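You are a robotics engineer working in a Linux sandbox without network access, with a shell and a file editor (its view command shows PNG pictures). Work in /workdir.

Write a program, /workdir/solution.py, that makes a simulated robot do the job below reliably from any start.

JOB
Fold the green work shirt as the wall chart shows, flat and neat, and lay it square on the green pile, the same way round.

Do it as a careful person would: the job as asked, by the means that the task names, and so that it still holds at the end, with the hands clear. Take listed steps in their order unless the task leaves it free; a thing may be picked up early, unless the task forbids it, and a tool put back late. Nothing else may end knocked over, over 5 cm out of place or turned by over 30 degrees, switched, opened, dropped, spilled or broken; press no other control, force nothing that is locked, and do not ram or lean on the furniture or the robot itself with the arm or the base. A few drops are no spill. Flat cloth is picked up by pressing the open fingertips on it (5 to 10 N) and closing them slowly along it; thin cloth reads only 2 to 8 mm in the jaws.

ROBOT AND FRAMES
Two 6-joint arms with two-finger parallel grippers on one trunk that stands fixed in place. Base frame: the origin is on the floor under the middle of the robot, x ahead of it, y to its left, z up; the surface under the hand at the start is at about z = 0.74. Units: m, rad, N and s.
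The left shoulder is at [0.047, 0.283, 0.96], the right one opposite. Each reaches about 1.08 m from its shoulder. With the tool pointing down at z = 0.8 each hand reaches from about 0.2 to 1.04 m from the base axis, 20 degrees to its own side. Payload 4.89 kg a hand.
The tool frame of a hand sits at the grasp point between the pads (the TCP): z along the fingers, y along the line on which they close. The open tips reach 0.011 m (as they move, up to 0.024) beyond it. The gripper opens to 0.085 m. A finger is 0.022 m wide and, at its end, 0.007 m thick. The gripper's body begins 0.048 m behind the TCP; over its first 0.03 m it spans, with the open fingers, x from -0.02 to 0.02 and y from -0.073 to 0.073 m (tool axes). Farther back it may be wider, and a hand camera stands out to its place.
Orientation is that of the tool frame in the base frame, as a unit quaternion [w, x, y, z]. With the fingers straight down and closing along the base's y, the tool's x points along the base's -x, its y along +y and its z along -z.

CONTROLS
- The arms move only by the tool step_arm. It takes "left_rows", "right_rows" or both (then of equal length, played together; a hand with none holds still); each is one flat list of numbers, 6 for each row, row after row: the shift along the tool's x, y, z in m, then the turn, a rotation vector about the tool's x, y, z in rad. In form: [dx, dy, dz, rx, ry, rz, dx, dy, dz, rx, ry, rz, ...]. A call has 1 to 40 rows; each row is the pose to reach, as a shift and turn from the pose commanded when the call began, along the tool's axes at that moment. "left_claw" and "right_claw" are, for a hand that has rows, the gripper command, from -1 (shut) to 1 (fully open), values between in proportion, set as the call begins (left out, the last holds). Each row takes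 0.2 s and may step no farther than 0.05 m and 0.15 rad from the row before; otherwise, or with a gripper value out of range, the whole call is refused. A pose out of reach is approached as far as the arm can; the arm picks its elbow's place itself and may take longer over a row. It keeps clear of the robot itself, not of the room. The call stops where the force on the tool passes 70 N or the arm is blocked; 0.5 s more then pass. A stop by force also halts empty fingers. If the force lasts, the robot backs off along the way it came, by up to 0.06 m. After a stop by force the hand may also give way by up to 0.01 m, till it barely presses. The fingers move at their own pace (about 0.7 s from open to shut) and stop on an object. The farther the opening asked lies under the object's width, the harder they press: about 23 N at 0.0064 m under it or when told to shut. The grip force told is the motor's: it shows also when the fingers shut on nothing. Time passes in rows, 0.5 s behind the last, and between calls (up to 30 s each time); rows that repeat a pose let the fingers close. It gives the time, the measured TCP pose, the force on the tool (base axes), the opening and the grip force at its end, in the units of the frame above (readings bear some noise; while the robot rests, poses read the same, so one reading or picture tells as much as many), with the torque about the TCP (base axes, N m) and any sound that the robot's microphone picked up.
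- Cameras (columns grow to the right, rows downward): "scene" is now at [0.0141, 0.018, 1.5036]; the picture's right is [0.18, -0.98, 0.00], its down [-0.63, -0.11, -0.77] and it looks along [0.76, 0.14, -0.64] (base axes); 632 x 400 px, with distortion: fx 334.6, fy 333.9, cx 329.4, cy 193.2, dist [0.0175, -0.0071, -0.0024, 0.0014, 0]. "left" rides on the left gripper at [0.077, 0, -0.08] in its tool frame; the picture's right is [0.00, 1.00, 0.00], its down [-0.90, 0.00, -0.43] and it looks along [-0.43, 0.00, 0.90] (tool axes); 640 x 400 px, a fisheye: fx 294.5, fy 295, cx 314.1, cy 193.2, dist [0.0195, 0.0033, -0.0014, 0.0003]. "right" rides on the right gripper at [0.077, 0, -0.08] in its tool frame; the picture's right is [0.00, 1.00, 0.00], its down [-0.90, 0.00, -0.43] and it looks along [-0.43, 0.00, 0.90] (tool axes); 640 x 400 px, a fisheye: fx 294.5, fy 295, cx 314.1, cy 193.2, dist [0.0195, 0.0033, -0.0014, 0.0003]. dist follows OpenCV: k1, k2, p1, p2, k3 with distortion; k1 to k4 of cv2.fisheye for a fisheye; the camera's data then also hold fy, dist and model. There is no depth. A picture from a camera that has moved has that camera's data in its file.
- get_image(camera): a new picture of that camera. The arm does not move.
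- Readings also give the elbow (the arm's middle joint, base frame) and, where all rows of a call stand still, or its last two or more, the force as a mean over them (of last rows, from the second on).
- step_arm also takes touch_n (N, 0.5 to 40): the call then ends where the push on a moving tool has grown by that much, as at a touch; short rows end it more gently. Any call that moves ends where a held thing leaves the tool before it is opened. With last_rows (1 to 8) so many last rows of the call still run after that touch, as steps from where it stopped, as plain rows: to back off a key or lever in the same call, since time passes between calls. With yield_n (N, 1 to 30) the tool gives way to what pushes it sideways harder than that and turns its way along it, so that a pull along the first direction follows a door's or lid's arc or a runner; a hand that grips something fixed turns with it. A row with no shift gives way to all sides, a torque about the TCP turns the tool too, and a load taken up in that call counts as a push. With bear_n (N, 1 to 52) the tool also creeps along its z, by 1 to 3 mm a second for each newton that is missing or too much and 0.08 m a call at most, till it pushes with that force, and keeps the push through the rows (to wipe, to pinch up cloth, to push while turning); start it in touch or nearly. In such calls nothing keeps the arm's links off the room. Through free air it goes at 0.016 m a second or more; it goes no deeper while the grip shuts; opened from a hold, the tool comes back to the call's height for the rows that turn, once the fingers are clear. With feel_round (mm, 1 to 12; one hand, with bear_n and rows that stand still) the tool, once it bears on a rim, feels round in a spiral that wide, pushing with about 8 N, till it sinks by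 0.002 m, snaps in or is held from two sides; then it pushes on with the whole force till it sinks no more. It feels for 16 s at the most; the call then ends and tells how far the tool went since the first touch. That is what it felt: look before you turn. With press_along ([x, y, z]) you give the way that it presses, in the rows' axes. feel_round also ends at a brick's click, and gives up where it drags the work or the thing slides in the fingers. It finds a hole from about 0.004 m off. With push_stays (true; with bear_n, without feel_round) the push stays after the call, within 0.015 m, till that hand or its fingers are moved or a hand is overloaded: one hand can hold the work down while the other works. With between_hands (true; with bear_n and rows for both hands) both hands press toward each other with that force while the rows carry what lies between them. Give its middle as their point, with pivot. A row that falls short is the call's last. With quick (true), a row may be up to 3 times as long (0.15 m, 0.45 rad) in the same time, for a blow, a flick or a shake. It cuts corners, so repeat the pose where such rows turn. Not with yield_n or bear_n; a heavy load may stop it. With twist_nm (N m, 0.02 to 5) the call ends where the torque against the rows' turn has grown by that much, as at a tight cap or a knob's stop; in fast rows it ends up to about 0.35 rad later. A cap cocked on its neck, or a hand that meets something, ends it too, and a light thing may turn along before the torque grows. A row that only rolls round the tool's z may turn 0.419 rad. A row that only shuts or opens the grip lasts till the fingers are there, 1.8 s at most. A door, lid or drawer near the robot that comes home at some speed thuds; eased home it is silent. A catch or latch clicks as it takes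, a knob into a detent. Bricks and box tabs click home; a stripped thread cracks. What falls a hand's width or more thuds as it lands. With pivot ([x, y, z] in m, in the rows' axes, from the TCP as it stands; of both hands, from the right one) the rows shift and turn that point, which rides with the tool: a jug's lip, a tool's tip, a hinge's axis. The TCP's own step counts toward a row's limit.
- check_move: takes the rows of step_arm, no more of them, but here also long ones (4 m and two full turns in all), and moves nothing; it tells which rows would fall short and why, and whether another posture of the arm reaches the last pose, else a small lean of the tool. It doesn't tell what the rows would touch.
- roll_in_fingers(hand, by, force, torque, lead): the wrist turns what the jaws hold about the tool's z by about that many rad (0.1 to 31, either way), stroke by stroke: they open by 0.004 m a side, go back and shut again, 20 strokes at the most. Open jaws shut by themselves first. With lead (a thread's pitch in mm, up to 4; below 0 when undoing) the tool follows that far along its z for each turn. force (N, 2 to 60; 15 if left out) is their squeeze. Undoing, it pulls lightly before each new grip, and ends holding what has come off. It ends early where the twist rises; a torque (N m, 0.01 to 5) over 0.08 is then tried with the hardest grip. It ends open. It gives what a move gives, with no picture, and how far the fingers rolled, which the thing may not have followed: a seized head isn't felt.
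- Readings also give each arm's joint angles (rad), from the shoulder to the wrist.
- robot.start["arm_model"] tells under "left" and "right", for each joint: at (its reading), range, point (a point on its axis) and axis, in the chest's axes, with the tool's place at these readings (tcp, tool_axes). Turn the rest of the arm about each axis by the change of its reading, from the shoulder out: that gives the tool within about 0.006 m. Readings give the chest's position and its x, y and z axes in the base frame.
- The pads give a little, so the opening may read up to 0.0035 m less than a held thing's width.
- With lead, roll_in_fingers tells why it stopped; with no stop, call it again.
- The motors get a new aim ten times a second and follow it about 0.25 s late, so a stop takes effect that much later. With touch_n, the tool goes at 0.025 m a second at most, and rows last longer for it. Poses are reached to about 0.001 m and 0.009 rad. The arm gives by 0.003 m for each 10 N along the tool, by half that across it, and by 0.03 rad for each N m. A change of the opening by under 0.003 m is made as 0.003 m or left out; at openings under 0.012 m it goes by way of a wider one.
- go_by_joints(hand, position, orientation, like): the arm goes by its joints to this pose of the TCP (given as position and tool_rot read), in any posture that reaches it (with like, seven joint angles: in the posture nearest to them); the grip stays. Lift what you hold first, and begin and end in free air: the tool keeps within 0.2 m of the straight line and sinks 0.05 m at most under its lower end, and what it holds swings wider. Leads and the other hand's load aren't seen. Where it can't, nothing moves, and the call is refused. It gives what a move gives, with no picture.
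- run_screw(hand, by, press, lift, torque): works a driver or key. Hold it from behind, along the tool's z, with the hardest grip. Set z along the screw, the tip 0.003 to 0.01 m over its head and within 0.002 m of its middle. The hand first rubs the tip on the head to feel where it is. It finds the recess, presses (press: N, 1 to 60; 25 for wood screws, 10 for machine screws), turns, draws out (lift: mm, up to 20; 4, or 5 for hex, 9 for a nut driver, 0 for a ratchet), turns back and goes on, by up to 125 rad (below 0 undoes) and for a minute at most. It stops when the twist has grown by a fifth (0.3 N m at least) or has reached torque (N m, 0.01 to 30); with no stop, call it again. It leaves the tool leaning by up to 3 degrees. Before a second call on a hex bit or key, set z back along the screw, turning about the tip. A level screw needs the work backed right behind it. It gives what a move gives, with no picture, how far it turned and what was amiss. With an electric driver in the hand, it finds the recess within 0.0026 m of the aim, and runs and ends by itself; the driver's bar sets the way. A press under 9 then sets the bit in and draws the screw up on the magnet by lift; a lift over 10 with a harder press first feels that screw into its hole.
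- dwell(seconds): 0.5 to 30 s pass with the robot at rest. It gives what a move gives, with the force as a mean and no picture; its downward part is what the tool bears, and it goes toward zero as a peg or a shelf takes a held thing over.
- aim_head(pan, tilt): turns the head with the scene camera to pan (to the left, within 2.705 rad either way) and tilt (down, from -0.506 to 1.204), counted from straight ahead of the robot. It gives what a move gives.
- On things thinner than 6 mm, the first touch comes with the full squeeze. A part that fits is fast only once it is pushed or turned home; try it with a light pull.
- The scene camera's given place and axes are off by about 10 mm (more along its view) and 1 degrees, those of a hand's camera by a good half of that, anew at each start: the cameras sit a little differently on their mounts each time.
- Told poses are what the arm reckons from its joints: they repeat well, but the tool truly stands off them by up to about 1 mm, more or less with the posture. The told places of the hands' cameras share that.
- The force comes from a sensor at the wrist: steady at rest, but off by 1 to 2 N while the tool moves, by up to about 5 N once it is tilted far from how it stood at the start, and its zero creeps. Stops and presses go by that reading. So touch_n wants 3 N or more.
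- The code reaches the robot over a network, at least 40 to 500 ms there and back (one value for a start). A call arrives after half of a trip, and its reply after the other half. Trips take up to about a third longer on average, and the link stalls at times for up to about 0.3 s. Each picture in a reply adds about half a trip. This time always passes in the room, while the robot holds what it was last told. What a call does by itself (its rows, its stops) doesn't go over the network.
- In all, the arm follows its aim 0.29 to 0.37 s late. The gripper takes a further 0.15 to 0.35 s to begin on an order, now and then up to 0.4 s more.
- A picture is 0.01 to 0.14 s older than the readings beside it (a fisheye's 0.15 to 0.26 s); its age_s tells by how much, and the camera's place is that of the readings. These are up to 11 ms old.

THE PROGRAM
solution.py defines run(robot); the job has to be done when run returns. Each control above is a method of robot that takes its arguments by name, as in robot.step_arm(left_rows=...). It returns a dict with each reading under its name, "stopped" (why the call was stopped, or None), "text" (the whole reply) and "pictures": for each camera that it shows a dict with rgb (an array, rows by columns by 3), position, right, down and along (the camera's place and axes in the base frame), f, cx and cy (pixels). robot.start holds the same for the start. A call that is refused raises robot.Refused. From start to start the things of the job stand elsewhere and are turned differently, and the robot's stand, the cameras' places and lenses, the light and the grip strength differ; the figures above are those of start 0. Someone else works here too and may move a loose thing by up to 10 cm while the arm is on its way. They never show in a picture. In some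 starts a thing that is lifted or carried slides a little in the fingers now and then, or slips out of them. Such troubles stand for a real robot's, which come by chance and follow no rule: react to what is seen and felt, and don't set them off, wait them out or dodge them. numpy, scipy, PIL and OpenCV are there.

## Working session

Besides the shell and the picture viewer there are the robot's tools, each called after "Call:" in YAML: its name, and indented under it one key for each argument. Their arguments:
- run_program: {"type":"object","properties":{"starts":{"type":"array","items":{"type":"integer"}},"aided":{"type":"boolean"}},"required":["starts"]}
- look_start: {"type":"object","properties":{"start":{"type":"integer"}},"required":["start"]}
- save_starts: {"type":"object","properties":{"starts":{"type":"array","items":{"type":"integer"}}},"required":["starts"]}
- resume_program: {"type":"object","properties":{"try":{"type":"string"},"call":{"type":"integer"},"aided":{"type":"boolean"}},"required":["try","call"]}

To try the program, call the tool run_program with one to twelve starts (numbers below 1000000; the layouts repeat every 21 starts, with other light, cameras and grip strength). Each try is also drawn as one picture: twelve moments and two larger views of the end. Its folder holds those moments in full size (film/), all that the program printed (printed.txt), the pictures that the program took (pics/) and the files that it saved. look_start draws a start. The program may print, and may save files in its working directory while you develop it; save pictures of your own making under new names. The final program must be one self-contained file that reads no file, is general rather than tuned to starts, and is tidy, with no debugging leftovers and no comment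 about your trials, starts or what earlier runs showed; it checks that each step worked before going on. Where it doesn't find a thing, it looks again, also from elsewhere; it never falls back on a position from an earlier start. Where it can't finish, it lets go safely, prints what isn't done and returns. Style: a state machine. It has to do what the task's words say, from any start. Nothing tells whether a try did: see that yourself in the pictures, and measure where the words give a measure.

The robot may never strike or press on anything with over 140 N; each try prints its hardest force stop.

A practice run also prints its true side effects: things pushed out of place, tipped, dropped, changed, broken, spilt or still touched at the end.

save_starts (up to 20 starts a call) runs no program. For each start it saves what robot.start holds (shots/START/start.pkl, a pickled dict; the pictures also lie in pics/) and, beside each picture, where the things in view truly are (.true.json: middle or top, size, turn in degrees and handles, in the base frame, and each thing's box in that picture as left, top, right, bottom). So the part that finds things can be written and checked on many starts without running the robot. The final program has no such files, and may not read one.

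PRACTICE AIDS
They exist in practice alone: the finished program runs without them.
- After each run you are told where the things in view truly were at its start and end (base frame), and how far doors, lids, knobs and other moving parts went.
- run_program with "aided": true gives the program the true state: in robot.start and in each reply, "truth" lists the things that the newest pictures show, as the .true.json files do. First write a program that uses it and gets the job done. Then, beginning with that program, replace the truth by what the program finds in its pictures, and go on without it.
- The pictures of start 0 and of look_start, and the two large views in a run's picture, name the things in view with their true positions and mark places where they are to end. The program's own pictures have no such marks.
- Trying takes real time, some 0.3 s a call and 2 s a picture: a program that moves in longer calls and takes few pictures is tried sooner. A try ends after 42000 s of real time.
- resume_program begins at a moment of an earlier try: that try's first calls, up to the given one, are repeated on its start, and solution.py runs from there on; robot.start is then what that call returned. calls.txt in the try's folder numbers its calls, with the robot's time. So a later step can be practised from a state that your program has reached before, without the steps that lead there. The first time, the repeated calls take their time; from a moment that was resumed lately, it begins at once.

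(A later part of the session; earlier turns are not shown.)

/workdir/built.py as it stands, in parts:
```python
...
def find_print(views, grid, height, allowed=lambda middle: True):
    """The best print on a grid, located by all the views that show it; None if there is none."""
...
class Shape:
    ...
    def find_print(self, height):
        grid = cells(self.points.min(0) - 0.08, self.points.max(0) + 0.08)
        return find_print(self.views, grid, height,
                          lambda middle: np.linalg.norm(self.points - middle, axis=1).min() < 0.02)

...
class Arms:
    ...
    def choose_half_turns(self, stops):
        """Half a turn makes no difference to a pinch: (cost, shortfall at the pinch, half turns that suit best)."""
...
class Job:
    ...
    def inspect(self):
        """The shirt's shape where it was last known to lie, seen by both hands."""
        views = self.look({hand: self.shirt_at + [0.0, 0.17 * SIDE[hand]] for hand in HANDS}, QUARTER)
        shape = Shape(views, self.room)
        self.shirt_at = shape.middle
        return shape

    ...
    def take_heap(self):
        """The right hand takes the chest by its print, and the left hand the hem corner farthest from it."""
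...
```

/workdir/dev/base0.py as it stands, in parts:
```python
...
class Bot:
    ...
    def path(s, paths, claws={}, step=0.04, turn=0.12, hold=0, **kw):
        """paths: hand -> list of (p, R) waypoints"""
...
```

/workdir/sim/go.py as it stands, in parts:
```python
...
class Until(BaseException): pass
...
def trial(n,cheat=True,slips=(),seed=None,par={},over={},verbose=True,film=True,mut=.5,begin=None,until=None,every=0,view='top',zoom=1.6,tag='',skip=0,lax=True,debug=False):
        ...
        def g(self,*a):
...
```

```bash
cd /workdir/sim && cat > /tmp/chk2.py <<'EOF'
import sys; sys.path.insert(0,'/workdir/sim')
from go import *
s,job,G=trial(13,until='take_heap',film=0,verbose=False)
A=G['Arms']; sd=A.set_down
def f(self,spots,later=(),opening=0):
    print({h:(a.position.round(3),round(a.yaw,2)) for h,a in spots.items()}, self.choose_half_turns([spots,*later]))
    raise SystemExit
A.set_down=f
sh=job.inspect(); g=sh.find_print(.025); print(g.middle,g.height,g.spin, sh.middle, vars(job.room))
G['Job'].__dict__['take_heap'] 
import types
exec(compile(open('/workdir/built.py').read(),'b','exec'),H:={})
H['Job'].take_heap(job)
EOF
timeout 300 python /tmp/chk2.py 2>&1 | cut -c1-400; grep -h pinch ../runs/022_start118/log.txt ../runs/021_start97/log.txt | grep -v "^#" | head -20; grep -h -m1 "T {'name': 'green work" ../runs/022_start118/log.txt; for d in ../runs/022*; do grep -h -m1 "pinch {" $d/log.txt; done; sed -n 1,60p world.py | cut -c1-260
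```

```text
13 survey 48..-119(146) 48..-142(92) 48..-238(131) 24..-360(218) 48..-238(140) len 324 top 106 wall 2 []
[0.76489681 0.14253009] 0.041999999999999996 None [0.66422877 0.04297209] {'front': 0.28999996185302734, 'back': 1.0799996757507324, 'wall': -0.6500005531311035, 'left': 0.3864724338054657, 'tall': 0.5564724016189575, 'pile': <Box object at 0x7f53ee133ed0>}
{'left': (array([ 0.591, -0.067,  0.744]), 0.75), 'right': (array([0.764, 0.164, 0.752]), 3.98)} (np.float64(43.91157384713845), np.float64(0.047796717038353864), {'left': np.float64(0.0), 'right': np.float64(-3.141592653589793)})
     pinch {'left': ([0.556, 0.004, 0.744], 0.03), 'right': ([0.8, 0.059, 0.752], 3.27)}
     pinch {'right': ([0.527, 0.042, 0.743], -0.38)}
     pinch {'right': ([0.795, 0.094, 0.743], 3.21)}
     pinch {'left': ([0.407, 0.314, 0.744], -1.6)}
     pinch {'left': ([0.681, 0.296, 0.743], -1.55), 'right': ([0.807, -0.196, 0.743], 1.27)}
     pinch {'left': ([0.398, 0.311, 0.745], 0.01), 'right': ([0.594, 0.301, 0.745], 0.01)}
     pinch {'left': ([0.405, -0.188, 0.745], -0.04), 'right': ([0.636, -0.197, 0.745], -0.04)}
     pinch {'left': ([0.555, 0.001, 0.744], -0.04), 'right': ([0.803, 0.074, 0.752], 3.38)}
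     pinch {'right': ([0.515, 0.051, 0.743], -0.43)}
     pinch {'right': ([0.797, 0.08, 0.743], 3.14)}
     pinch {'left': ([0.398, 0.318, 0.744], -1.6)}
     pinch {'left': ([0.676, 0.326, 0.743], -1.56), 'right': ([0.847, -0.171, 0.743], 1.47)}
     pinch {'left': ([0.402, 0.31, 0.745], 0.0), 'right': ([0.582, 0.319, 0.745], 0.0)}
     pinch {'left': ([0.385, -0.189, 0.745], -0.12), 'right': ([0.604, -0.216, 0.745], -0.12)}
     T {'name': 'green work shirt', 'centre': [0.682, 0.032, 0.781], 'corners': [[0.538, 0.014, 0.752], [0.708, -0.079, 0.771], [0.812, 0.088, 0.742], [0.651, 0.148, 0.751]], 'top_z': 0.881, 'own_corners': [[0.54, 0.017, 0.742], [0.675, 0.049, 0.741], [0.635, -0.073, 0.743], [0.587, 0.077, 0.741]], 'lies_open': 0.13, 'neck': [0.814, 0.081, 0.749]}
     pinch {'left': ([0.579, 0.023, 0.744], -0.02), 'right': ([0.831, 0.055, 0.752], 3.22)}
     pinch {'left': ([0.584, -0.302, 0.744], -0.39), 'right': ([0.829, -0.344, 0.752], 2.89)}
     pinch {'left': ([0.54, -0.297, 0.744], -0.62), 'right': ([0.774, -0.376, 0.752], 2.78)}
     pinch {'left': ([0.443, 0.052, 0.744], -0.18), 'right': ([0.695, 0.053, 0.752], 3.1)}
     pinch {'left': ([0.515, 0.025, 0.744], -0.47), 'right': ([0.758, -0.028, 0.752], 2.84)}
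     pinch {'left': ([0.485, 0.136, 0.744], -0.82), 'right': ([0.691, 0.002, 0.752], 2.49)}
     pinch {'left': ([0.685, -0.336, 0.744], -0.06), 'right': ([0.929, -0.283, 0.752], 3.28)}
     pinch {'left': ([0.635, -0.206, 0.744], -0.31), 'right': ([0.885, -0.215, 0.752], 3.07)}
     pinch {'left': ([0.509, -0.203, 0.744], -0.47), 'right': ([0.746, -0.278, 0.752], 2.75)}
     pinch {'left': ([0.556, 0.004, 0.744], 0.03), 'right': ([0.8, 0.059, 0.752], 3.27)}
     pinch {'left': ([0.583, -0.096, 0.744], -0.14), 'right': ([0.833, -0.094, 0.752], 3.11)}
     pinch {'left': ([0.686, -0.337, 0.744], 0.04), 'right': ([0.93, -0.283, 0.752], 3.29)}
import sys,json,pickle,os,numpy as np,cv2
from cloth import *
exec(open('/workdir/src/s1_geom.py').read())
exec(open('/workdir/dev/vis0.py').read())
def rays(c,W,H):
    u,v=np.meshgrid(np.arange(W),np.arange(H)); x,y=(u-c['cx'])/c['f'],(v-c['cy'])/c['fy']; k=c['dist']
    if c['model']=='fisheye':
        r=np.hypot(x,y)+1e-9; t=r.copy()
        for _ in range(4): t=r/(1+t*t*(k[0]+t*t*(k[1]+t*t*(k[2]+t*t*k[3]))))
        return np.dstack([x/r*np.sin(t),y/r*np.sin(t),np.cos(t)]).astype('f4')
    p=cv2.undistortPoints(np.dstack([x,y]).reshape(-1,1,2),np.eye(3),np.array(k)).reshape(H,W,2); d=np.dstack([p,x*0+1])
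    return (d/np.linalg.norm(d,axis=2,keepdims=True)).astype('f4')
def tube(a,b,r,n=8):
    a,b=np.array(a,float),np.array(b,float); d=unit(b-a); e=unit(np.cross(d,[.31,.17,.9])); g=np.cross(d,e); L=norm(b-a); m=max(2,int(L/.06)+1)
    prof=[(-r,0),(-.7*r,.7*r)]+[(L*k/(m-1),r) for k in range(m)]+[(L+.7*r,.7*r),(L+r,0)]; an=np.arange(n)*2*np.pi/n
    P=np.vstack([a+d*t+q*(np.outer(np.cos(an),e)+np.outer(np.sin(an),g)) for t,q in prof])
    return P,np.array([t for i in range(len(prof)-1) for j in range(n) for t in([i*n+j,i*n+(j+1)%n,i*n+n+j],[i*n+(j+1)%n,i*n+n+(j+1)%n,i*n+n+j])])
def slab(c,R,hs,st=.03):
    P=[];T=[];o=0
    for ax in range(3):
        i,j=(ax+1)%3,(ax+2)%3; a,b=[np.linspace(-hs[k],hs[k],int(2*hs[k]/st)+2) for k in(i,j)]
        for sg in(-1,1):
            q=np.zeros((len(a),len(b),3)); q[...,ax]=sg*hs[ax]; q[...,i]=a[:,None]; q[...,j]=b; k=np.arange(len(a)*len(b)).reshape(len(a),-1)+o
            T+=[np.stack([k[:-1,:-1],k[1:,:-1],k[1:,1:]],-1).reshape(-1,3),np.stack([k[:-1,:-1],k[1:,1:],k[:-1,1:]],-1).reshape(-1,3)]; P.append(q.reshape(-1,3)); o+=k.size
    return np.vstack(P)@R.T+c,np.vstack(T)
COL=np.array([[0,0,0],[72,104,78],[72,104,78],[35,33,33],[200,200,200],[90,130,205],[200,60,55],[230,230,225],[60,60,70],[42,62,45]],'f4')
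def shade(P,T):
    N=np.zeros_like(P); fn=np.cross(P[T[:,1]]-P[T[:,0]],P[T[:,2]]-P[T[:,0]])
    for k in range(3): np.add.at(N,T[:,k],fn)
    return .5+.55*abs(N@unit([-.35,.45,.8]))/(np.linalg.norm(N,axis=1)+1e-12)
HEAP={}
def heap(par,seed):
    fn='/tmp/heapq_%s_%d.npy'%('_'.join('%s%g'%k for k in sorted(par.items())),seed)
    if not os.path.exists(fn):
        rg=np.random.RandomState(seed); c=Cloth(**par); c.x[:,2]=.745; c.set_boxes([([0,0,.64],[2,2,.1],0,.5)]); k=c.at(rg.uniform(.01,.05)*(1 if seed<100 else -1),rg.uniform(.50,.54)); c.w[k]=0
        for v,T in(((0,0,.5),1.3),((0,0,0),1),((0,0,-.2),2.2),((.11,rg.uniform(-.02,.02),-.1),1.7)):
            c.v[k,:3]=v
            for _ in range(round(T/.02)): c.frame()
        c.w[k]=1
        for _ in range(60): c.frame()
        x=c.x.copy(); x[:,:2]-=(x[:,:2].max(0)+x[:,:2].min(0))/2; np.save(fn,x)
    return np.load(fn)
class Sim:
    class Refused(Exception): pass
    def __init__(s,n,out=None,seed=None,par={},bias=1.,mut=.5):
        seed=n if seed is None else seed; s.rg=rg=np.random.RandomState(seed); s.out=out; s.t=0; s.warn=[]; s.film=[]; s.ncall=0; s.slips=[]; s.taut=-1; s.cheating=False
        st=pickle.load(open(f'/workdir/shots/{n%21}/start.pkl','rb')); T={}
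        for cam in('scene','left','right'): T.update({t['name']:t for t in json.load(open(f'/workdir/shots/{n%21}/pics/000_{cam}.true.json'))['things'] if t['name'] not in T or t['centre'][2]>T[t['name']]['centre'][2]})
        T.setdefault('folded green shirt',{1:dict(centre=[.748,-.757],yaw=-93.6),6:dict(centre=[.657,-.5],yaw=-100)}.get(n%21))
        cl=T['red clamp']['centre']; s.xf,s.yp=cl[0]-.26,cl[1]-.021; s.yw=s.yp-1.054; p=T['folded green shirt']; s.pile=(vec(*p['centre'][:2]),np.radians(p['yaw']+90)); s.mut=mut
        s.home=s.pile[0].copy()
        s.parts=[(vec(s.xf+a,s.yp+b,.75),r,k) for a,b,r,k in((.26,.021,.018,6),(.14,.021,.016,7),(.08,.091,.024,7),(.195,.091,.022,8),(.32,.091,.018,7))]; s.rub=np.zeros(5)
        s.par={'Lb':.014,'mu':.35,'th':.004,'h':.02375,**par}; s.c=c=Cloth(**s.par); sh=T['green work shirt']; a=angle_of(vec(*sh['neck'][:2])-sh['centre'][:2])
        c.x[:,:3]=heap(s.par,seed%7+(100 if seed>=1000 else 0))[:,:3]@turn([0,0,a]).T+[*sh['centre'][:2],0]; s.boxes(); s.quiet=99
        s.cams={k:{q:v for q,v in st['pictures'][k].items() if q!='rgb'} for k in st['pictures']}; s.ray={}
        s.err={k:(rg.randn(3)*.0035*bias*(1.7 if k=='scene' else 1),turn(rg.randn(3)*.006*bias*(1.7 if k=='scene' else 1))) for k in s.cams}
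        s.head=st['head pan, tilt']; s.cmd={h:(vec(*st[h+'_position']),tool_frame(0.)) for h in HANDS}; s.f1=dict(s.cmd); s.pose=dict(s.cmd)
        s.wid={h:.085 for h in HANDS}; s.goal=dict(s.wid); s.gt={h:0 for h in HANDS}; s.grip={h:None for h in HANDS}; s.minw={h:0 for h in HANDS}; s.lost=False
        s.wood=cv2.GaussianBlur(rg.randn(1500,1500).astype('f4'),(0,0),5,sigmaY=1.5)*.35+1; s.pilemesh=None
        s.start=s.reply(pictures={k:s.picture(k) for k in s.cams})
```

Call:
run_program:
  starts: [148,149,156,159,160,150,151,155,157,162,165,167]
  aided: true

```text
start 148: the program ran to its end; ended at 339 s after 161 calls; force stops 0; side effects: none; picture: runs/023_start148/film.png
truly, at the start (base frame, m): green work shirt middle [0.713, -0.326, 0.781], its own corners (two of the hem, then the upper outer ends) [[0.576, -0.284, 0.742], [0.713, -0.307, 0.741], [0.628, -0.404, 0.743], [0.642, -0.248, 0.741]], the middle of its top edge [0.853, -0.333, 0.749], 13% lying open; brass bushing middle [0.53, 0.105, 0.75], turned -90.0 degrees; red clamp middle [0.65, 0.105, 0.749], turned -90.0 degrees; black pulley middle [0.585, 0.175, 0.749], turned -90.0 degrees; bracket middle [0.47, 0.175, 0.749], turned -90.0 degrees; nylon wheel middle [0.71, 0.175, 0.75], turned -90.0 degrees; blue box inner wall middle [0.595, 0.252, 0.741], turned to -0.0 degrees (shut 90.0, open 0.0); blue box wall top middle [0.595, 0.279, 0.741], turned to -0.0 degrees (shut 90.0, open 0.0); blue box front wall middle [0.595, 0.307, 0.741], turned to -0.0 degrees (shut 90.0, open 0.0); blue box left front ear middle [0.479, 0.306, 0.741], turned to -0.0 degrees (shut 90.0, open 0.0)
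truly, at the end (base frame, m): green work shirt middle [0.728, -0.738, 0.791], its own corners (two of the hem, then the upper outer ends) [[0.909, -0.692, 0.786], [0.878, -0.813, 0.791], [0.765, -0.702, 0.787], [0.722, -0.767, 0.789]], the middle of its top edge [0.91, -0.743, 0.781], 28% lying open; folded green shirt middle [0.747, -0.743, 0.769], turned -91.0 degrees; folded green shirt middle [0.74, -0.752, 0.749], turned -94.0 degrees
truly, parts that move: blue box inner wall turns from 90 (shut) to 0 (open) degrees: -0 at the start, -0 to -0 on the way, -0 at the end; blue box wall top turns from 90 (shut) to 0 (open) degrees: -0 at the start, -0 to -0 on the way, -0 at the end; blue box front wall turns from 90 (shut) to 0 (open) degrees: -0 at the start, -0 to -0 on the way, -0 at the end; blue box left front ear turns from 90 (shut) to 0 (open) degrees: -0 at the start, -0 to -0 on the way, -0 at the end; blue box right front ear turns from 90 (shut) to 0 (open) degrees: -0 at the start, -0 to -0 on the way, -0 at the end; blue box left side turns from 90 (shut) to 0 (open) degrees: 0 at the start, 0 to 0 on the way, 0 at the end; blue box right side turns from 90 (shut) to 0 (open) degrees: 0 at the start, 0 to 0 on the way, 0 at the end
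Done: the shirt lies folded on the pile.

start 149: the program ran to its end; ended at 301 s after 140 calls; force stops 0; side effects: none; picture: runs/023_start149/film.png
truly, at the start (base frame, m): green work shirt middle [0.659, -0.344, 0.781], its own corners (two of the hem, then the upper outer ends) [[0.534, -0.275, 0.742], [0.663, -0.326, 0.741], [0.56, -0.403, 0.743], [0.606, -0.254, 0.741]], the middle of its top edge [0.795, -0.38, 0.749], 13% lying open; red clamp middle [0.55, 0.105, 0.749], turned -90.0 degrees; brass bushing middle [0.43, 0.105, 0.75], turned -90.0 degrees; nylon wheel middle [0.61, 0.175, 0.75], turned -90.0 degrees; folded green shirt middle [0.565, -0.752, 0.769], turned -77.0 degrees; black pulley middle [0.485, 0.175, 0.749], turned -90.0 degrees; folded green shirt middle [0.577, -0.74, 0.749], turned -79.0 degrees; bracket middle [0.37, 0.175, 0.749], turned -90.0 degrees; blue box inner wall middle [0.495, 0.252, 0.741], turned to -0.0 degrees (shut 90.0, open 0.0)
truly, at the end (base frame, m): green work shirt middle [0.528, -0.74, 0.79], its own corners (two of the hem, then the upper outer ends) [[0.685, -0.666, 0.781], [0.685, -0.778, 0.787], [0.549, -0.672, 0.788], [0.571, -0.778, 0.791]], the middle of its top edge [0.709, -0.708, 0.781], 28% lying open; folded green shirt middle [0.561, -0.748, 0.769], turned -77.0 degrees; folded green shirt middle [0.573, -0.745, 0.749], turned -79.0 degrees
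truly, parts that move: blue box inner wall turns from 90 (shut) to 0 (open) degrees: -0 at the start, -0 to -0 on the way, -0 at the end; blue box wall top turns from 90 (shut) to 0 (open) degrees: -0 at the start, -0 to -0 on the way, -0 at the end; blue box front wall turns from 90 (shut) to 0 (open) degrees: -0 at the start, -0 to -0 on the way, -0 at the end; blue box right front ear turns from 90 (shut) to 0 (open) degrees: -0 at the start, -0 to -0 on the way, -0 at the end; blue box left front ear turns from 90 (shut) to 0 (open) degrees: -0 at the start, -0 to -0 on the way, -0 at the end; blue box left side turns from 90 (shut) to 0 (open) degrees: 0 at the start, 0 to 0 on the way, 0 at the end; blue box right side turns from 90 (shut) to 0 (open) degrees: 0 at the start, 0 to 0 on the way, 0 at the end
Done: the shirt lies folded on the pile.

start 156: the program ran to its end; ended at 310 s after 160 calls; force stops 0; side effects: none; picture: runs/023_start156/film.png
truly, at the start (base frame, m): green work shirt middle [0.812, -0.308, 0.781], its own corners (two of the hem, then the upper outer ends) [[0.67, -0.324, 0.742], [0.805, -0.291, 0.741], [0.765, -0.414, 0.743], [0.717, -0.265, 0.741]], the middle of its top edge [0.944, -0.259, 0.749], 13% lying open; brass bushing middle [0.58, 0.055, 0.75], turned -90.0 degrees; bracket middle [0.52, 0.125, 0.749], turned -90.0 degrees; red clamp middle [0.7, 0.055, 0.749], turned -90.0 degrees; black pulley middle [0.635, 0.125, 0.749], turned -90.0 degrees; blue box inner wall middle [0.645, 0.202, 0.741], turned to -0.0 degrees (shut 90.0, open 0.0); nylon wheel middle [0.76, 0.125, 0.75], turned -90.0 degrees; blue box wall top middle [0.645, 0.229, 0.741], turned to -0.0 degrees (shut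 90.0, open 0.0); blue box left front ear middle [0.529, 0.256, 0.741], turned to -0.0 degrees (shut 90.0, open 0.0); blue box front wall middle [0.645, 0.257, 0.741], turned to -0.0 degrees (shut 90.0, open 0.0)
truly, at the end (base frame, m): green work shirt middle [0.747, -0.783, 0.791], its own corners (two of the hem, then the upper outer ends) [[0.905, -0.72, 0.784], [0.898, -0.854, 0.787], [0.794, -0.744, 0.796], [0.759, -0.827, 0.792]], the middle of its top edge [0.927, -0.774, 0.781], 27% lying open; folded green shirt middle [0.766, -0.782, 0.769], turned -88.0 degrees; folded green shirt middle [0.767, -0.783, 0.749], turned -89.0 degrees
truly, parts that move: blue box inner wall turns from 90 (shut) to 0 (open) degrees: -0 at the start, -0 to -0 on the way, -0 at the end; blue box wall top turns from 90 (shut) to 0 (open) degrees: -0 at the start, -0 to -0 on the way, -0 at the end; blue box left front ear turns from 90 (shut) to 0 (open) degrees: -0 at the start, -0 to -0 on the way, -0 at the end; blue box front wall turns from 90 (shut) to 0 (open) degrees: -0 at the start, -0 to -0 on the way, -0 at the end; blue box right front ear turns from 90 (shut) to 0 (open) degrees: -0 at the start, -0 to -0 on the way, -0 at the end; blue box left side turns from 90 (shut) to 0 (open) degrees: 0 at the start, 0 to 0 on the way, 0 at the end; blue box right side turns from 90 (shut) to 0 (open) degrees: 0 at the start, 0 to 0 on the way, 0 at the end
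Done: the shirt lies folded on the pile.

start 159: the program ran to its end; ended at 243 s after 141 calls; force stops 0; side effects: none; picture: runs/023_start159/film.png
truly, at the start (base frame, m): green work shirt middle [0.631, -0.244, 0.781], its own corners (two of the hem, then the upper outer ends) [[0.502, -0.183, 0.742], [0.634, -0.226, 0.741], [0.536, -0.309, 0.743], [0.573, -0.157, 0.741]], the middle of its top edge [0.769, -0.272, 0.749], 13% lying open; folded green shirt middle [0.611, -0.627, 0.769], turned -92.0 degrees; folded green shirt middle [0.628, -0.626, 0.749], turned -95.0 degrees; red clamp middle [0.55, 0.205, 0.749], turned -90.0 degrees; brass bushing middle [0.43, 0.205, 0.75], turned -90.0 degrees; nylon wheel middle [0.61, 0.275, 0.75], turned -90.0 degrees; black pulley middle [0.485, 0.275, 0.749], turned -90.0 degrees; bracket middle [0.37, 0.275, 0.749], turned -90.0 degrees; blue box inner wall middle [0.495, 0.352, 0.741], turned to -0.0 degrees (shut 90.0, open 0.0); blue box wall top middle [0.495, 0.379, 0.741], turned to -0.0 degrees (shut 90.0, open 0.0)
truly, at the end (base frame, m): green work shirt middle [0.584, -0.623, 0.79], its own corners (two of the hem, then the upper outer ends) [[0.753, -0.586, 0.785], [0.714, -0.69, 0.787], [0.616, -0.576, 0.787], [0.61, -0.67, 0.789]], the middle of its top edge [0.764, -0.621, 0.781], 28% lying open; folded green shirt middle [0.607, -0.62, 0.769], turned -92.0 degrees; folded green shirt middle [0.623, -0.626, 0.749], turned -93.0 degrees
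truly, parts that move: blue box inner wall turns from 90 (shut) to 0 (open) degrees: -0 at the start, -0 to -0 on the way, -0 at the end; blue box wall top turns from 90 (shut) to 0 (open) degrees: -0 at the start, -0 to -0 on the way, -0 at the end; blue box right front ear turns from 90 (shut) to 0 (open) degrees: -0 at the start, -0 to -0 on the way, -0 at the end; blue box left front ear turns from 90 (shut) to 0 (open) degrees: -0 at the start, -0 to -0 on the way, -0 at the end; blue box front wall turns from 90 (shut) to 0 (open) degrees: -0 at the start, -0 to -0 on the way, -0 at the end; blue box left side turns from 90 (shut) to 0 (open) degrees: 0 at the start, 0 to 0 on the way, 0 at the end; blue box right side turns from 90 (shut) to 0 (open) degrees: 0 at the start, 0 to 0 on the way, 0 at the end
Done: the shirt lies folded on the pile.

start 160: the program ran to its end; ended at 214 s after 124 calls; force stops 0; side effects: none; picture: runs/023_start160/film.png
truly, at the start (base frame, m): green work shirt middle [0.682, 0.032, 0.781], its own corners (two of the hem, then the upper outer ends) [[0.54, 0.017, 0.742], [0.675, 0.049, 0.741], [0.635, -0.073, 0.743], [0.587, 0.077, 0.741]], the middle of its top edge [0.814, 0.081, 0.749], 13% lying open; red clamp middle [0.55, 0.405, 0.749], turned -90.0 degrees; brass bushing middle [0.43, 0.405, 0.75], turned -90.0 degrees; nylon wheel middle [0.61, 0.475, 0.75], turned -90.0 degrees; folded green shirt middle [0.559, -0.473, 0.769], turned -83.0 degrees; black pulley middle [0.485, 0.475, 0.749], turned -90.0 degrees; folded green shirt middle [0.573, -0.459, 0.749], turned -85.0 degrees; bracket middle [0.37, 0.475, 0.749], turned -90.0 degrees
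truly, at the end (base frame, m): green work shirt middle [0.524, -0.488, 0.791], its own corners (two of the hem, then the upper outer ends) [[0.685, -0.4, 0.792], [0.704, -0.605, 0.801], [0.522, -0.443, 0.784], [0.472, -0.479, 0.798]], the middle of its top edge [0.702, -0.463, 0.782], 29% lying open; folded green shirt middle [0.559, -0.472, 0.769], turned -83.0 degrees; folded green shirt middle [0.574, -0.459, 0.749], turned -85.0 degrees
truly, parts that move: blue box right front ear turns from 90 (shut) to 0 (open) degrees: -0 at the start, -0 to -0 on the way, -0 at the end; blue box inner wall turns from 90 (shut) to 0 (open) degrees: -0 at the start, -0 to -0 on the way, -0 at the end; blue box wall top turns from 90 (shut) to 0 (open) degrees: -0 at the start, -0 to -0 on the way, -0 at the end; blue box front wall turns from 90 (shut) to 0 (open) degrees: -0 at the start, -0 to -0 on the way, -0 at the end; blue box left front ear turns from 90 (shut) to 0 (open) degrees: -0 at the start, -0 to -0 on the way, -0 at the end; blue box left side turns from 90 (shut) to 0 (open) degrees: 0 at the start, 0 to 0 on the way, 0 at the end; blue box right side turns from 90 (shut) to 0 (open) degrees: 0 at the start, 0 to 0 on the way, 0 at the end
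Done: the shirt lies folded on the pile.

start 150: the program ran to its end; ended at 297 s after 150 calls; force stops 0; side effects: none; picture: runs/023_start150/film.png
truly, at the start (base frame, m): green work shirt middle [0.698, -0.039, 0.781], its own corners (two of the hem, then the upper outer ends) [[0.567, 0.018, 0.742], [0.7, -0.021, 0.741], [0.605, -0.107, 0.743], [0.637, 0.046, 0.741]], the middle of its top edge [0.837, -0.061, 0.749], 13% lying open; red clamp middle [0.55, 0.405, 0.749], turned -90.0 degrees; nylon wheel middle [0.61, 0.475, 0.75], turned -90.0 degrees; folded green shirt middle [0.585, -0.416, 0.769], turned -100.0 degrees; brass bushing middle [0.43, 0.405, 0.75], turned -90.0 degrees; black pulley middle [0.485, 0.475, 0.749], turned -90.0 degrees; folded green shirt middle [0.601, -0.414, 0.749], turned -102.0 degrees; bracket middle [0.37, 0.475, 0.749], turned -90.0 degrees; blue box inner wall middle [0.495, 0.552, 0.741], turned to -0.0 degrees (shut 90.0, open 0.0)
truly, at the end (base frame, m): green work shirt middle [0.558, -0.41, 0.79], its own corners (two of the hem, then the upper outer ends) [[0.711, -0.392, 0.783], [0.672, -0.518, 0.792], [0.618, -0.388, 0.784], [0.58, -0.452, 0.792]], the middle of its top edge [0.741, -0.429, 0.781], 29% lying open; folded green shirt middle [0.576, -0.409, 0.769], turned -98.0 degrees; folded green shirt middle [0.592, -0.417, 0.749], turned -100.0 degrees
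truly, parts that move: blue box inner wall turns from 90 (shut) to 0 (open) degrees: -0 at the start, -0 to -0 on the way, -0 at the end; blue box right front ear turns from 90 (shut) to 0 (open) degrees: -0 at the start, -0 to -0 on the way, -0 at the end; blue box wall top turns from 90 (shut) to 0 (open) degrees: -0 at the start, -0 to -0 on the way, -0 at the end; blue box front wall turns from 90 (shut) to 0 (open) degrees: -0 at the start, -0 to -0 on the way, -0 at the end; blue box left front ear turns from 90 (shut) to 0 (open) degrees: -0 at the start, -0 to -0 on the way, -0 at the end; blue box left side turns from 90 (shut) to 0 (open) degrees: 0 at the start, 0 to 0 on the way, 0 at the end; blue box right side turns from 90 (shut) to 0 (open) degrees: 0 at the start, 0 to 0 on the way, 0 at the end
Done: the shirt lies folded on the pile.

start 151: the program ran to its end; ended at 213 s after 124 calls; force stops 0; side effects: none; picture: runs/023_start151/film.png
truly, at the start (base frame, m): green work shirt middle [0.615, 0.085, 0.781], its own corners (two of the hem, then the upper outer ends) [[0.477, 0.123, 0.742], [0.614, 0.104, 0.741], [0.532, 0.005, 0.743], [0.542, 0.161, 0.741]], the middle of its top edge [0.755, 0.082, 0.749], 13% lying open; folded green shirt middle [0.566, -0.399, 0.769], turned -100.0 degrees; folded green shirt middle [0.582, -0.398, 0.749], turned -102.0 degrees; red clamp middle [0.5, 0.455, 0.749], turned -90.0 degrees; nylon wheel middle [0.56, 0.525, 0.75], turned -90.0 degrees; black pulley middle [0.435, 0.525, 0.749], turned -90.0 degrees; brass bushing middle [0.38, 0.455, 0.75], turned -90.0 degrees
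truly, at the end (base frame, m): green work shirt middle [0.548, -0.391, 0.79], its own corners (two of the hem, then the upper outer ends) [[0.699, -0.378, 0.786], [0.674, -0.485, 0.79], [0.527, -0.364, 0.784], [0.57, -0.425, 0.789]], the middle of its top edge [0.719, -0.44, 0.781], 29% lying open; folded green shirt middle [0.567, -0.399, 0.769], turned -100.0 degrees; folded green shirt middle [0.582, -0.398, 0.749], turned -102.0 degrees
truly, parts that move: blue box inner wall turns from 90 (shut) to 0 (open) degrees: -0 at the start, -0 to -0 on the way, -0 at the end; blue box wall top turns from 90 (shut) to 0 (open) degrees: -0 at the start, -0 to -0 on the way, -0 at the end; blue box right front ear turns from 90 (shut) to 0 (open) degrees: -0 at the start, -0 to -0 on the way, -0 at the end; blue box front wall turns from 90 (shut) to 0 (open) degrees: -0 at the start, -0 to -0 on the way, -0 at the end; blue box left front ear turns from 90 (shut) to 0 (open) degrees: -0 at the start, -0 to -0 on the way, -0 at the end; blue box right side turns from 90 (shut) to 0 (open) degrees: 0 at the start, 0 to 0 on the way, 0 at the end; blue box left side turns from 90 (shut) to 0 (open) degrees: 0 at the start, 0 to 0 on the way, 0 at the end
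Done: the shirt lies folded on the pile.

start 155: the program ran to its end; ended at 270 s after 139 calls; force stops 0; side effects: none; picture: runs/023_start155/film.png
truly, at the start (base frame, m): green work shirt middle [0.468, 0.032, 0.781], its own corners (two of the hem, then the upper outer ends) [[0.361, 0.126, 0.742], [0.476, 0.048, 0.741], [0.358, -0.004, 0.743], [0.436, 0.132, 0.741]], the middle of its top edge [0.593, -0.033, 0.749], 13% lying open; red clamp middle [0.45, 0.405, 0.749], turned -90.0 degrees; nylon wheel middle [0.51, 0.475, 0.75], turned -90.0 degrees; folded green shirt middle [0.566, -0.456, 0.769], turned -97.0 degrees; folded green shirt middle [0.582, -0.457, 0.749], turned -100.0 degrees; brass bushing middle [0.33, 0.405, 0.75], turned -90.0 degrees; black pulley middle [0.385, 0.475, 0.749], turned -90.0 degrees; blue box inner wall middle [0.395, 0.552, 0.741], turned to -0.0 degrees (shut 90.0, open 0.0)
truly, at the end (base frame, m): green work shirt middle [0.536, -0.446, 0.79], its own corners (two of the hem, then the upper outer ends) [[0.704, -0.412, 0.784], [0.664, -0.52, 0.787], [0.545, -0.41, 0.786], [0.565, -0.494, 0.795]], the middle of its top edge [0.722, -0.47, 0.781], 28% lying open; folded green shirt middle [0.556, -0.449, 0.769], turned -95.0 degrees; folded green shirt middle [0.573, -0.46, 0.749], turned -98.0 degrees
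truly, parts that move: blue box inner wall turns from 90 (shut) to 0 (open) degrees: -0 at the start, -0 to -0 on the way, -0 at the end; blue box right front ear turns from 90 (shut) to 0 (open) degrees: -0 at the start, -0 to -0 on the way, -0 at the end; blue box wall top turns from 90 (shut) to 0 (open) degrees: -0 at the start, -0 to -0 on the way, -0 at the end; blue box front wall turns from 90 (shut) to 0 (open) degrees: -0 at the start, -0 to -0 on the way, -0 at the end; blue box left front ear turns from 90 (shut) to 0 (open) degrees: -0 at the start, -0 to -0 on the way, -0 at the end; blue box right side turns from 90 (shut) to 0 (open) degrees: 0 at the start, 0 to 0 on the way, 0 at the end; blue box left side turns from 90 (shut) to 0 (open) degrees: 0 at the start, 0 to 0 on the way, 0 at the end
Done: the shirt lies folded on the pile.

start 157: the program ran to its end; ended at 271 s after 133 calls; force stops 0; side effects: none; picture: runs/023_start157/film.png
truly, at the start (base frame, m): green work shirt middle [0.555, 0.057, 0.781], its own corners (two of the hem, then the upper outer ends) [[0.429, 0.125, 0.742], [0.558, 0.075, 0.741], [0.456, -0.003, 0.743], [0.501, 0.148, 0.741]], the middle of its top edge [0.691, 0.023, 0.749], 13% lying open; folded green shirt middle [0.56, -0.416, 0.769], turned -70.0 degrees; folded green shirt middle [0.57, -0.41, 0.749], turned -73.0 degrees; red clamp middle [0.45, 0.405, 0.749], turned -90.0 degrees; nylon wheel middle [0.51, 0.475, 0.75], turned -90.0 degrees
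truly, at the end (base frame, m): green work shirt middle [0.532, -0.423, 0.791], its own corners (two of the hem, then the upper outer ends) [[0.605, -0.292, 0.781], [0.696, -0.501, 0.788], [0.58, -0.368, 0.788], [0.587, -0.436, 0.798]], the middle of its top edge [0.714, -0.363, 0.781], 30% lying open; folded green shirt middle [0.56, -0.416, 0.769], turned -70.0 degrees; folded green shirt middle [0.57, -0.41, 0.749], turned -73.0 degrees
truly, parts that move: blue box inner wall turns from 90 (shut) to 0 (open) degrees: -0 at the start, -0 to -0 on the way, -0 at the end; blue box right front ear turns from 90 (shut) to 0 (open) degrees: -0 at the start, -0 to -0 on the way, -0 at the end; blue box wall top turns from 90 (shut) to 0 (open) degrees: -0 at the start, -0 to -0 on the way, -0 at the end; blue box front wall turns from 90 (shut) to 0 (open) degrees: -0 at the start, -0 to -0 on the way, -0 at the end; blue box left front ear turns from 90 (shut) to 0 (open) degrees: -0 at the start, -0 to -0 on the way, -0 at the end; blue box right side turns from 90 (shut) to 0 (open) degrees: 0 at the start, 0 to 0 on the way, 0 at the end; blue box left side turns from 90 (shut) to 0 (open) degrees: 0 at the start, 0 to 0 on the way, 0 at the end
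Done: the shirt lies folded on the pile.

start 162: the program ran to its end; ended at 288 s after 153 calls; force stops 0; side effects: none; picture: runs/023_start162/film.png
truly, at the start (base frame, m): green work shirt middle [0.67, -0.039, 0.781], its own corners (two of the hem, then the upper outer ends) [[0.533, 0.003, 0.742], [0.67, -0.02, 0.741], [0.585, -0.117, 0.743], [0.599, 0.039, 0.741]], the middle of its top edge [0.81, -0.046, 0.749], 13% lying open; red clamp middle [0.55, 0.405, 0.749], turned -90.0 degrees; brass bushing middle [0.43, 0.405, 0.75], turned -90.0 degrees; nylon wheel middle [0.61, 0.475, 0.75], turned -90.0 degrees; folded green shirt middle [0.667, -0.446, 0.769], turned -94.0 degrees; black pulley middle [0.485, 0.475, 0.749], turned -90.0 degrees; folded green shirt middle [0.684, -0.448, 0.749], turned -96.0 degrees
truly, at the end (base frame, m): green work shirt middle [0.632, -0.434, 0.791], its own corners (two of the hem, then the upper outer ends) [[0.782, -0.398, 0.781], [0.768, -0.537, 0.785], [0.688, -0.409, 0.787], [0.658, -0.473, 0.79]], the middle of its top edge [0.814, -0.446, 0.781], 28% lying open; folded green shirt middle [0.656, -0.441, 0.769], turned -92.0 degrees; folded green shirt middle [0.674, -0.447, 0.749], turned -94.0 degrees
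truly, parts that move: blue box right front ear turns from 90 (shut) to 0 (open) degrees: -0 at the start, -0 to -0 on the way, -0 at the end; blue box inner wall turns from 90 (shut) to 0 (open) degrees: -0 at the start, -0 to -0 on the way, -0 at the end; blue box wall top turns from 90 (shut) to 0 (open) degrees: -0 at the start, -0 to -0 on the way, -0 at the end; blue box front wall turns from 90 (shut) to 0 (open) degrees: -0 at the start, -0 to -0 on the way, -0 at the end; blue box left front ear turns from 90 (shut) to 0 (open) degrees: -0 at the start, -0 to -0 on the way, -0 at the end; blue box left side turns from 90 (shut) to 0 (open) degrees: 0 at the start, 0 to 0 on the way, 0 at the end; blue box right side turns from 90 (shut) to 0 (open) degrees: 0 at the start, 0 to 0 on the way, 0 at the end
Done: the shirt lies folded on the pile.

start 165: the program ran to its end; ended at 232 s after 124 calls; force stops 0; side effects: none; picture: runs/023_start165/film.png
truly, at the start (base frame, m): green work shirt middle [0.717, 0.029, 0.781], its own corners (two of the hem, then the upper outer ends) [[0.591, 0.096, 0.742], [0.72, 0.047, 0.741], [0.619, -0.032, 0.743], [0.662, 0.119, 0.741]], the middle of its top edge [0.853, -0.004, 0.749], 13% lying open; folded green shirt middle [0.599, -0.332, 0.769], turned -91.0 degrees; folded green shirt middle [0.616, -0.33, 0.749], turned -93.0 degrees; red clamp middle [0.6, 0.455, 0.749], turned -90.0 degrees; nylon wheel middle [0.66, 0.525, 0.75], turned -90.0 degrees; brass bushing middle [0.48, 0.455, 0.75], turned -90.0 degrees; black pulley middle [0.535, 0.525, 0.749], turned -90.0 degrees; blue box inner wall middle [0.545, 0.602, 0.741], turned to -0.0 degrees (shut 90.0, open 0.0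); bracket middle [0.42, 0.525, 0.749], turned -90.0 degrees; blue box wall top middle [0.545, 0.629, 0.741], turned to -0.0 degrees (shut 90.0, open 0.0); blue box right front ear middle [0.661, 0.656, 0.741], turned to -0.0 degrees (shut 90.0, open 0.0); blue box front wall middle [0.545, 0.657, 0.741], turned to -0.0 degrees (shut 90.0, open 0.0)
truly, at the end (base frame, m): green work shirt middle [0.582, -0.33, 0.79], its own corners (two of the hem, then the upper outer ends) [[0.727, -0.288, 0.792], [0.724, -0.4, 0.789], [0.611, -0.273, 0.788], [0.626, -0.362, 0.788]], the middle of its top edge [0.761, -0.339, 0.781], 28% lying open; folded green shirt middle [0.599, -0.332, 0.769], turned -91.0 degrees; folded green shirt middle [0.616, -0.33, 0.749], turned -93.0 degrees
truly, parts that move: blue box inner wall turns from 90 (shut) to 0 (open) degrees: -0 at the start, -0 to -0 on the way, -0 at the end; blue box wall top turns from 90 (shut) to 0 (open) degrees: -0 at the start, -0 to -0 on the way, -0 at the end; blue box right front ear turns from 90 (shut) to 0 (open) degrees: -0 at the start, -0 to -0 on the way, -0 at the end; blue box front wall turns from 90 (shut) to 0 (open) degrees: -0 at the start, -0 to -0 on the way, -0 at the end; blue box left front ear turns from 90 (shut) to 0 (open) degrees: -0 at the start, -0 to -0 on the way, -0 at the end; blue box left side turns from 90 (shut) to 0 (open) degrees: 0 at the start, 0 to 0 on the way, 0 at the end; blue box right side turns from 90 (shut) to 0 (open) degrees: 0 at the start, 0 to 0 on the way, 0 at the end
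Done: the shirt lies folded on the pile.

start 167: the program ran to its end; ended at 293 s after 139 calls; force stops 0; side effects: none; picture: runs/023_start167/film.png
truly, at the start (base frame, m): green work shirt middle [0.593, 0.003, 0.781], its own corners (two of the hem, then the upper outer ends) [[0.483, 0.094, 0.742], [0.6, 0.02, 0.741], [0.485, -0.037, 0.743], [0.558, 0.102, 0.741]], the middle of its top edge [0.72, -0.058, 0.749], 13% lying open; folded green shirt middle [0.597, -0.516, 0.769], turned -83.0 degrees; red clamp middle [0.5, 0.355, 0.749], turned -90.0 degrees; folded green shirt middle [0.611, -0.503, 0.749], turned -86.0 degrees; nylon wheel middle [0.56, 0.425, 0.75], turned -90.0 degrees; brass bushing middle [0.38, 0.355, 0.75], turned -90.0 degrees; black pulley middle [0.435, 0.425, 0.749], turned -90.0 degrees; blue box inner wall middle [0.445, 0.502, 0.741], turned to -0.0 degrees (shut 90.0, open 0.0)
truly, at the end (base frame, m): green work shirt middle [0.564, -0.513, 0.79], its own corners (two of the hem, then the upper outer ends) [[0.719, -0.471, 0.784], [0.715, -0.575, 0.791], [0.581, -0.46, 0.788], [0.61, -0.555, 0.791]], the middle of its top edge [0.738, -0.487, 0.781], 28% lying open; folded green shirt middle [0.585, -0.512, 0.769], turned -82.0 degrees; folded green shirt middle [0.601, -0.504, 0.749], turned -84.0 degrees
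truly, parts that move: blue box inner wall turns from 90 (shut) to 0 (open) degrees: -0 at the start, -0 to -0 on the way, -0 at the end; blue box wall top turns from 90 (shut) to 0 (open) degrees: -0 at the start, -0 to -0 on the way, -0 at the end; blue box right front ear turns from 90 (shut) to 0 (open) degrees: -0 at the start, -0 to -0 on the way, -0 at the end; blue box left front ear turns from 90 (shut) to 0 (open) degrees: -0 at the start, -0 to -0 on the way, -0 at the end; blue box front wall turns from 90 (shut) to 0 (open) degrees: -0 at the start, -0 to -0 on the way, -0 at the end; blue box right side turns from 90 (shut) to 0 (open) degrees: 0 at the start, 0 to 0 on the way, 0 at the end; blue box left side turns from 90 (shut) to 0 (open) degrees: 0 at the start, 0 to 0 on the way, 0 at the end
Done: the shirt lies folded on the pile.
```

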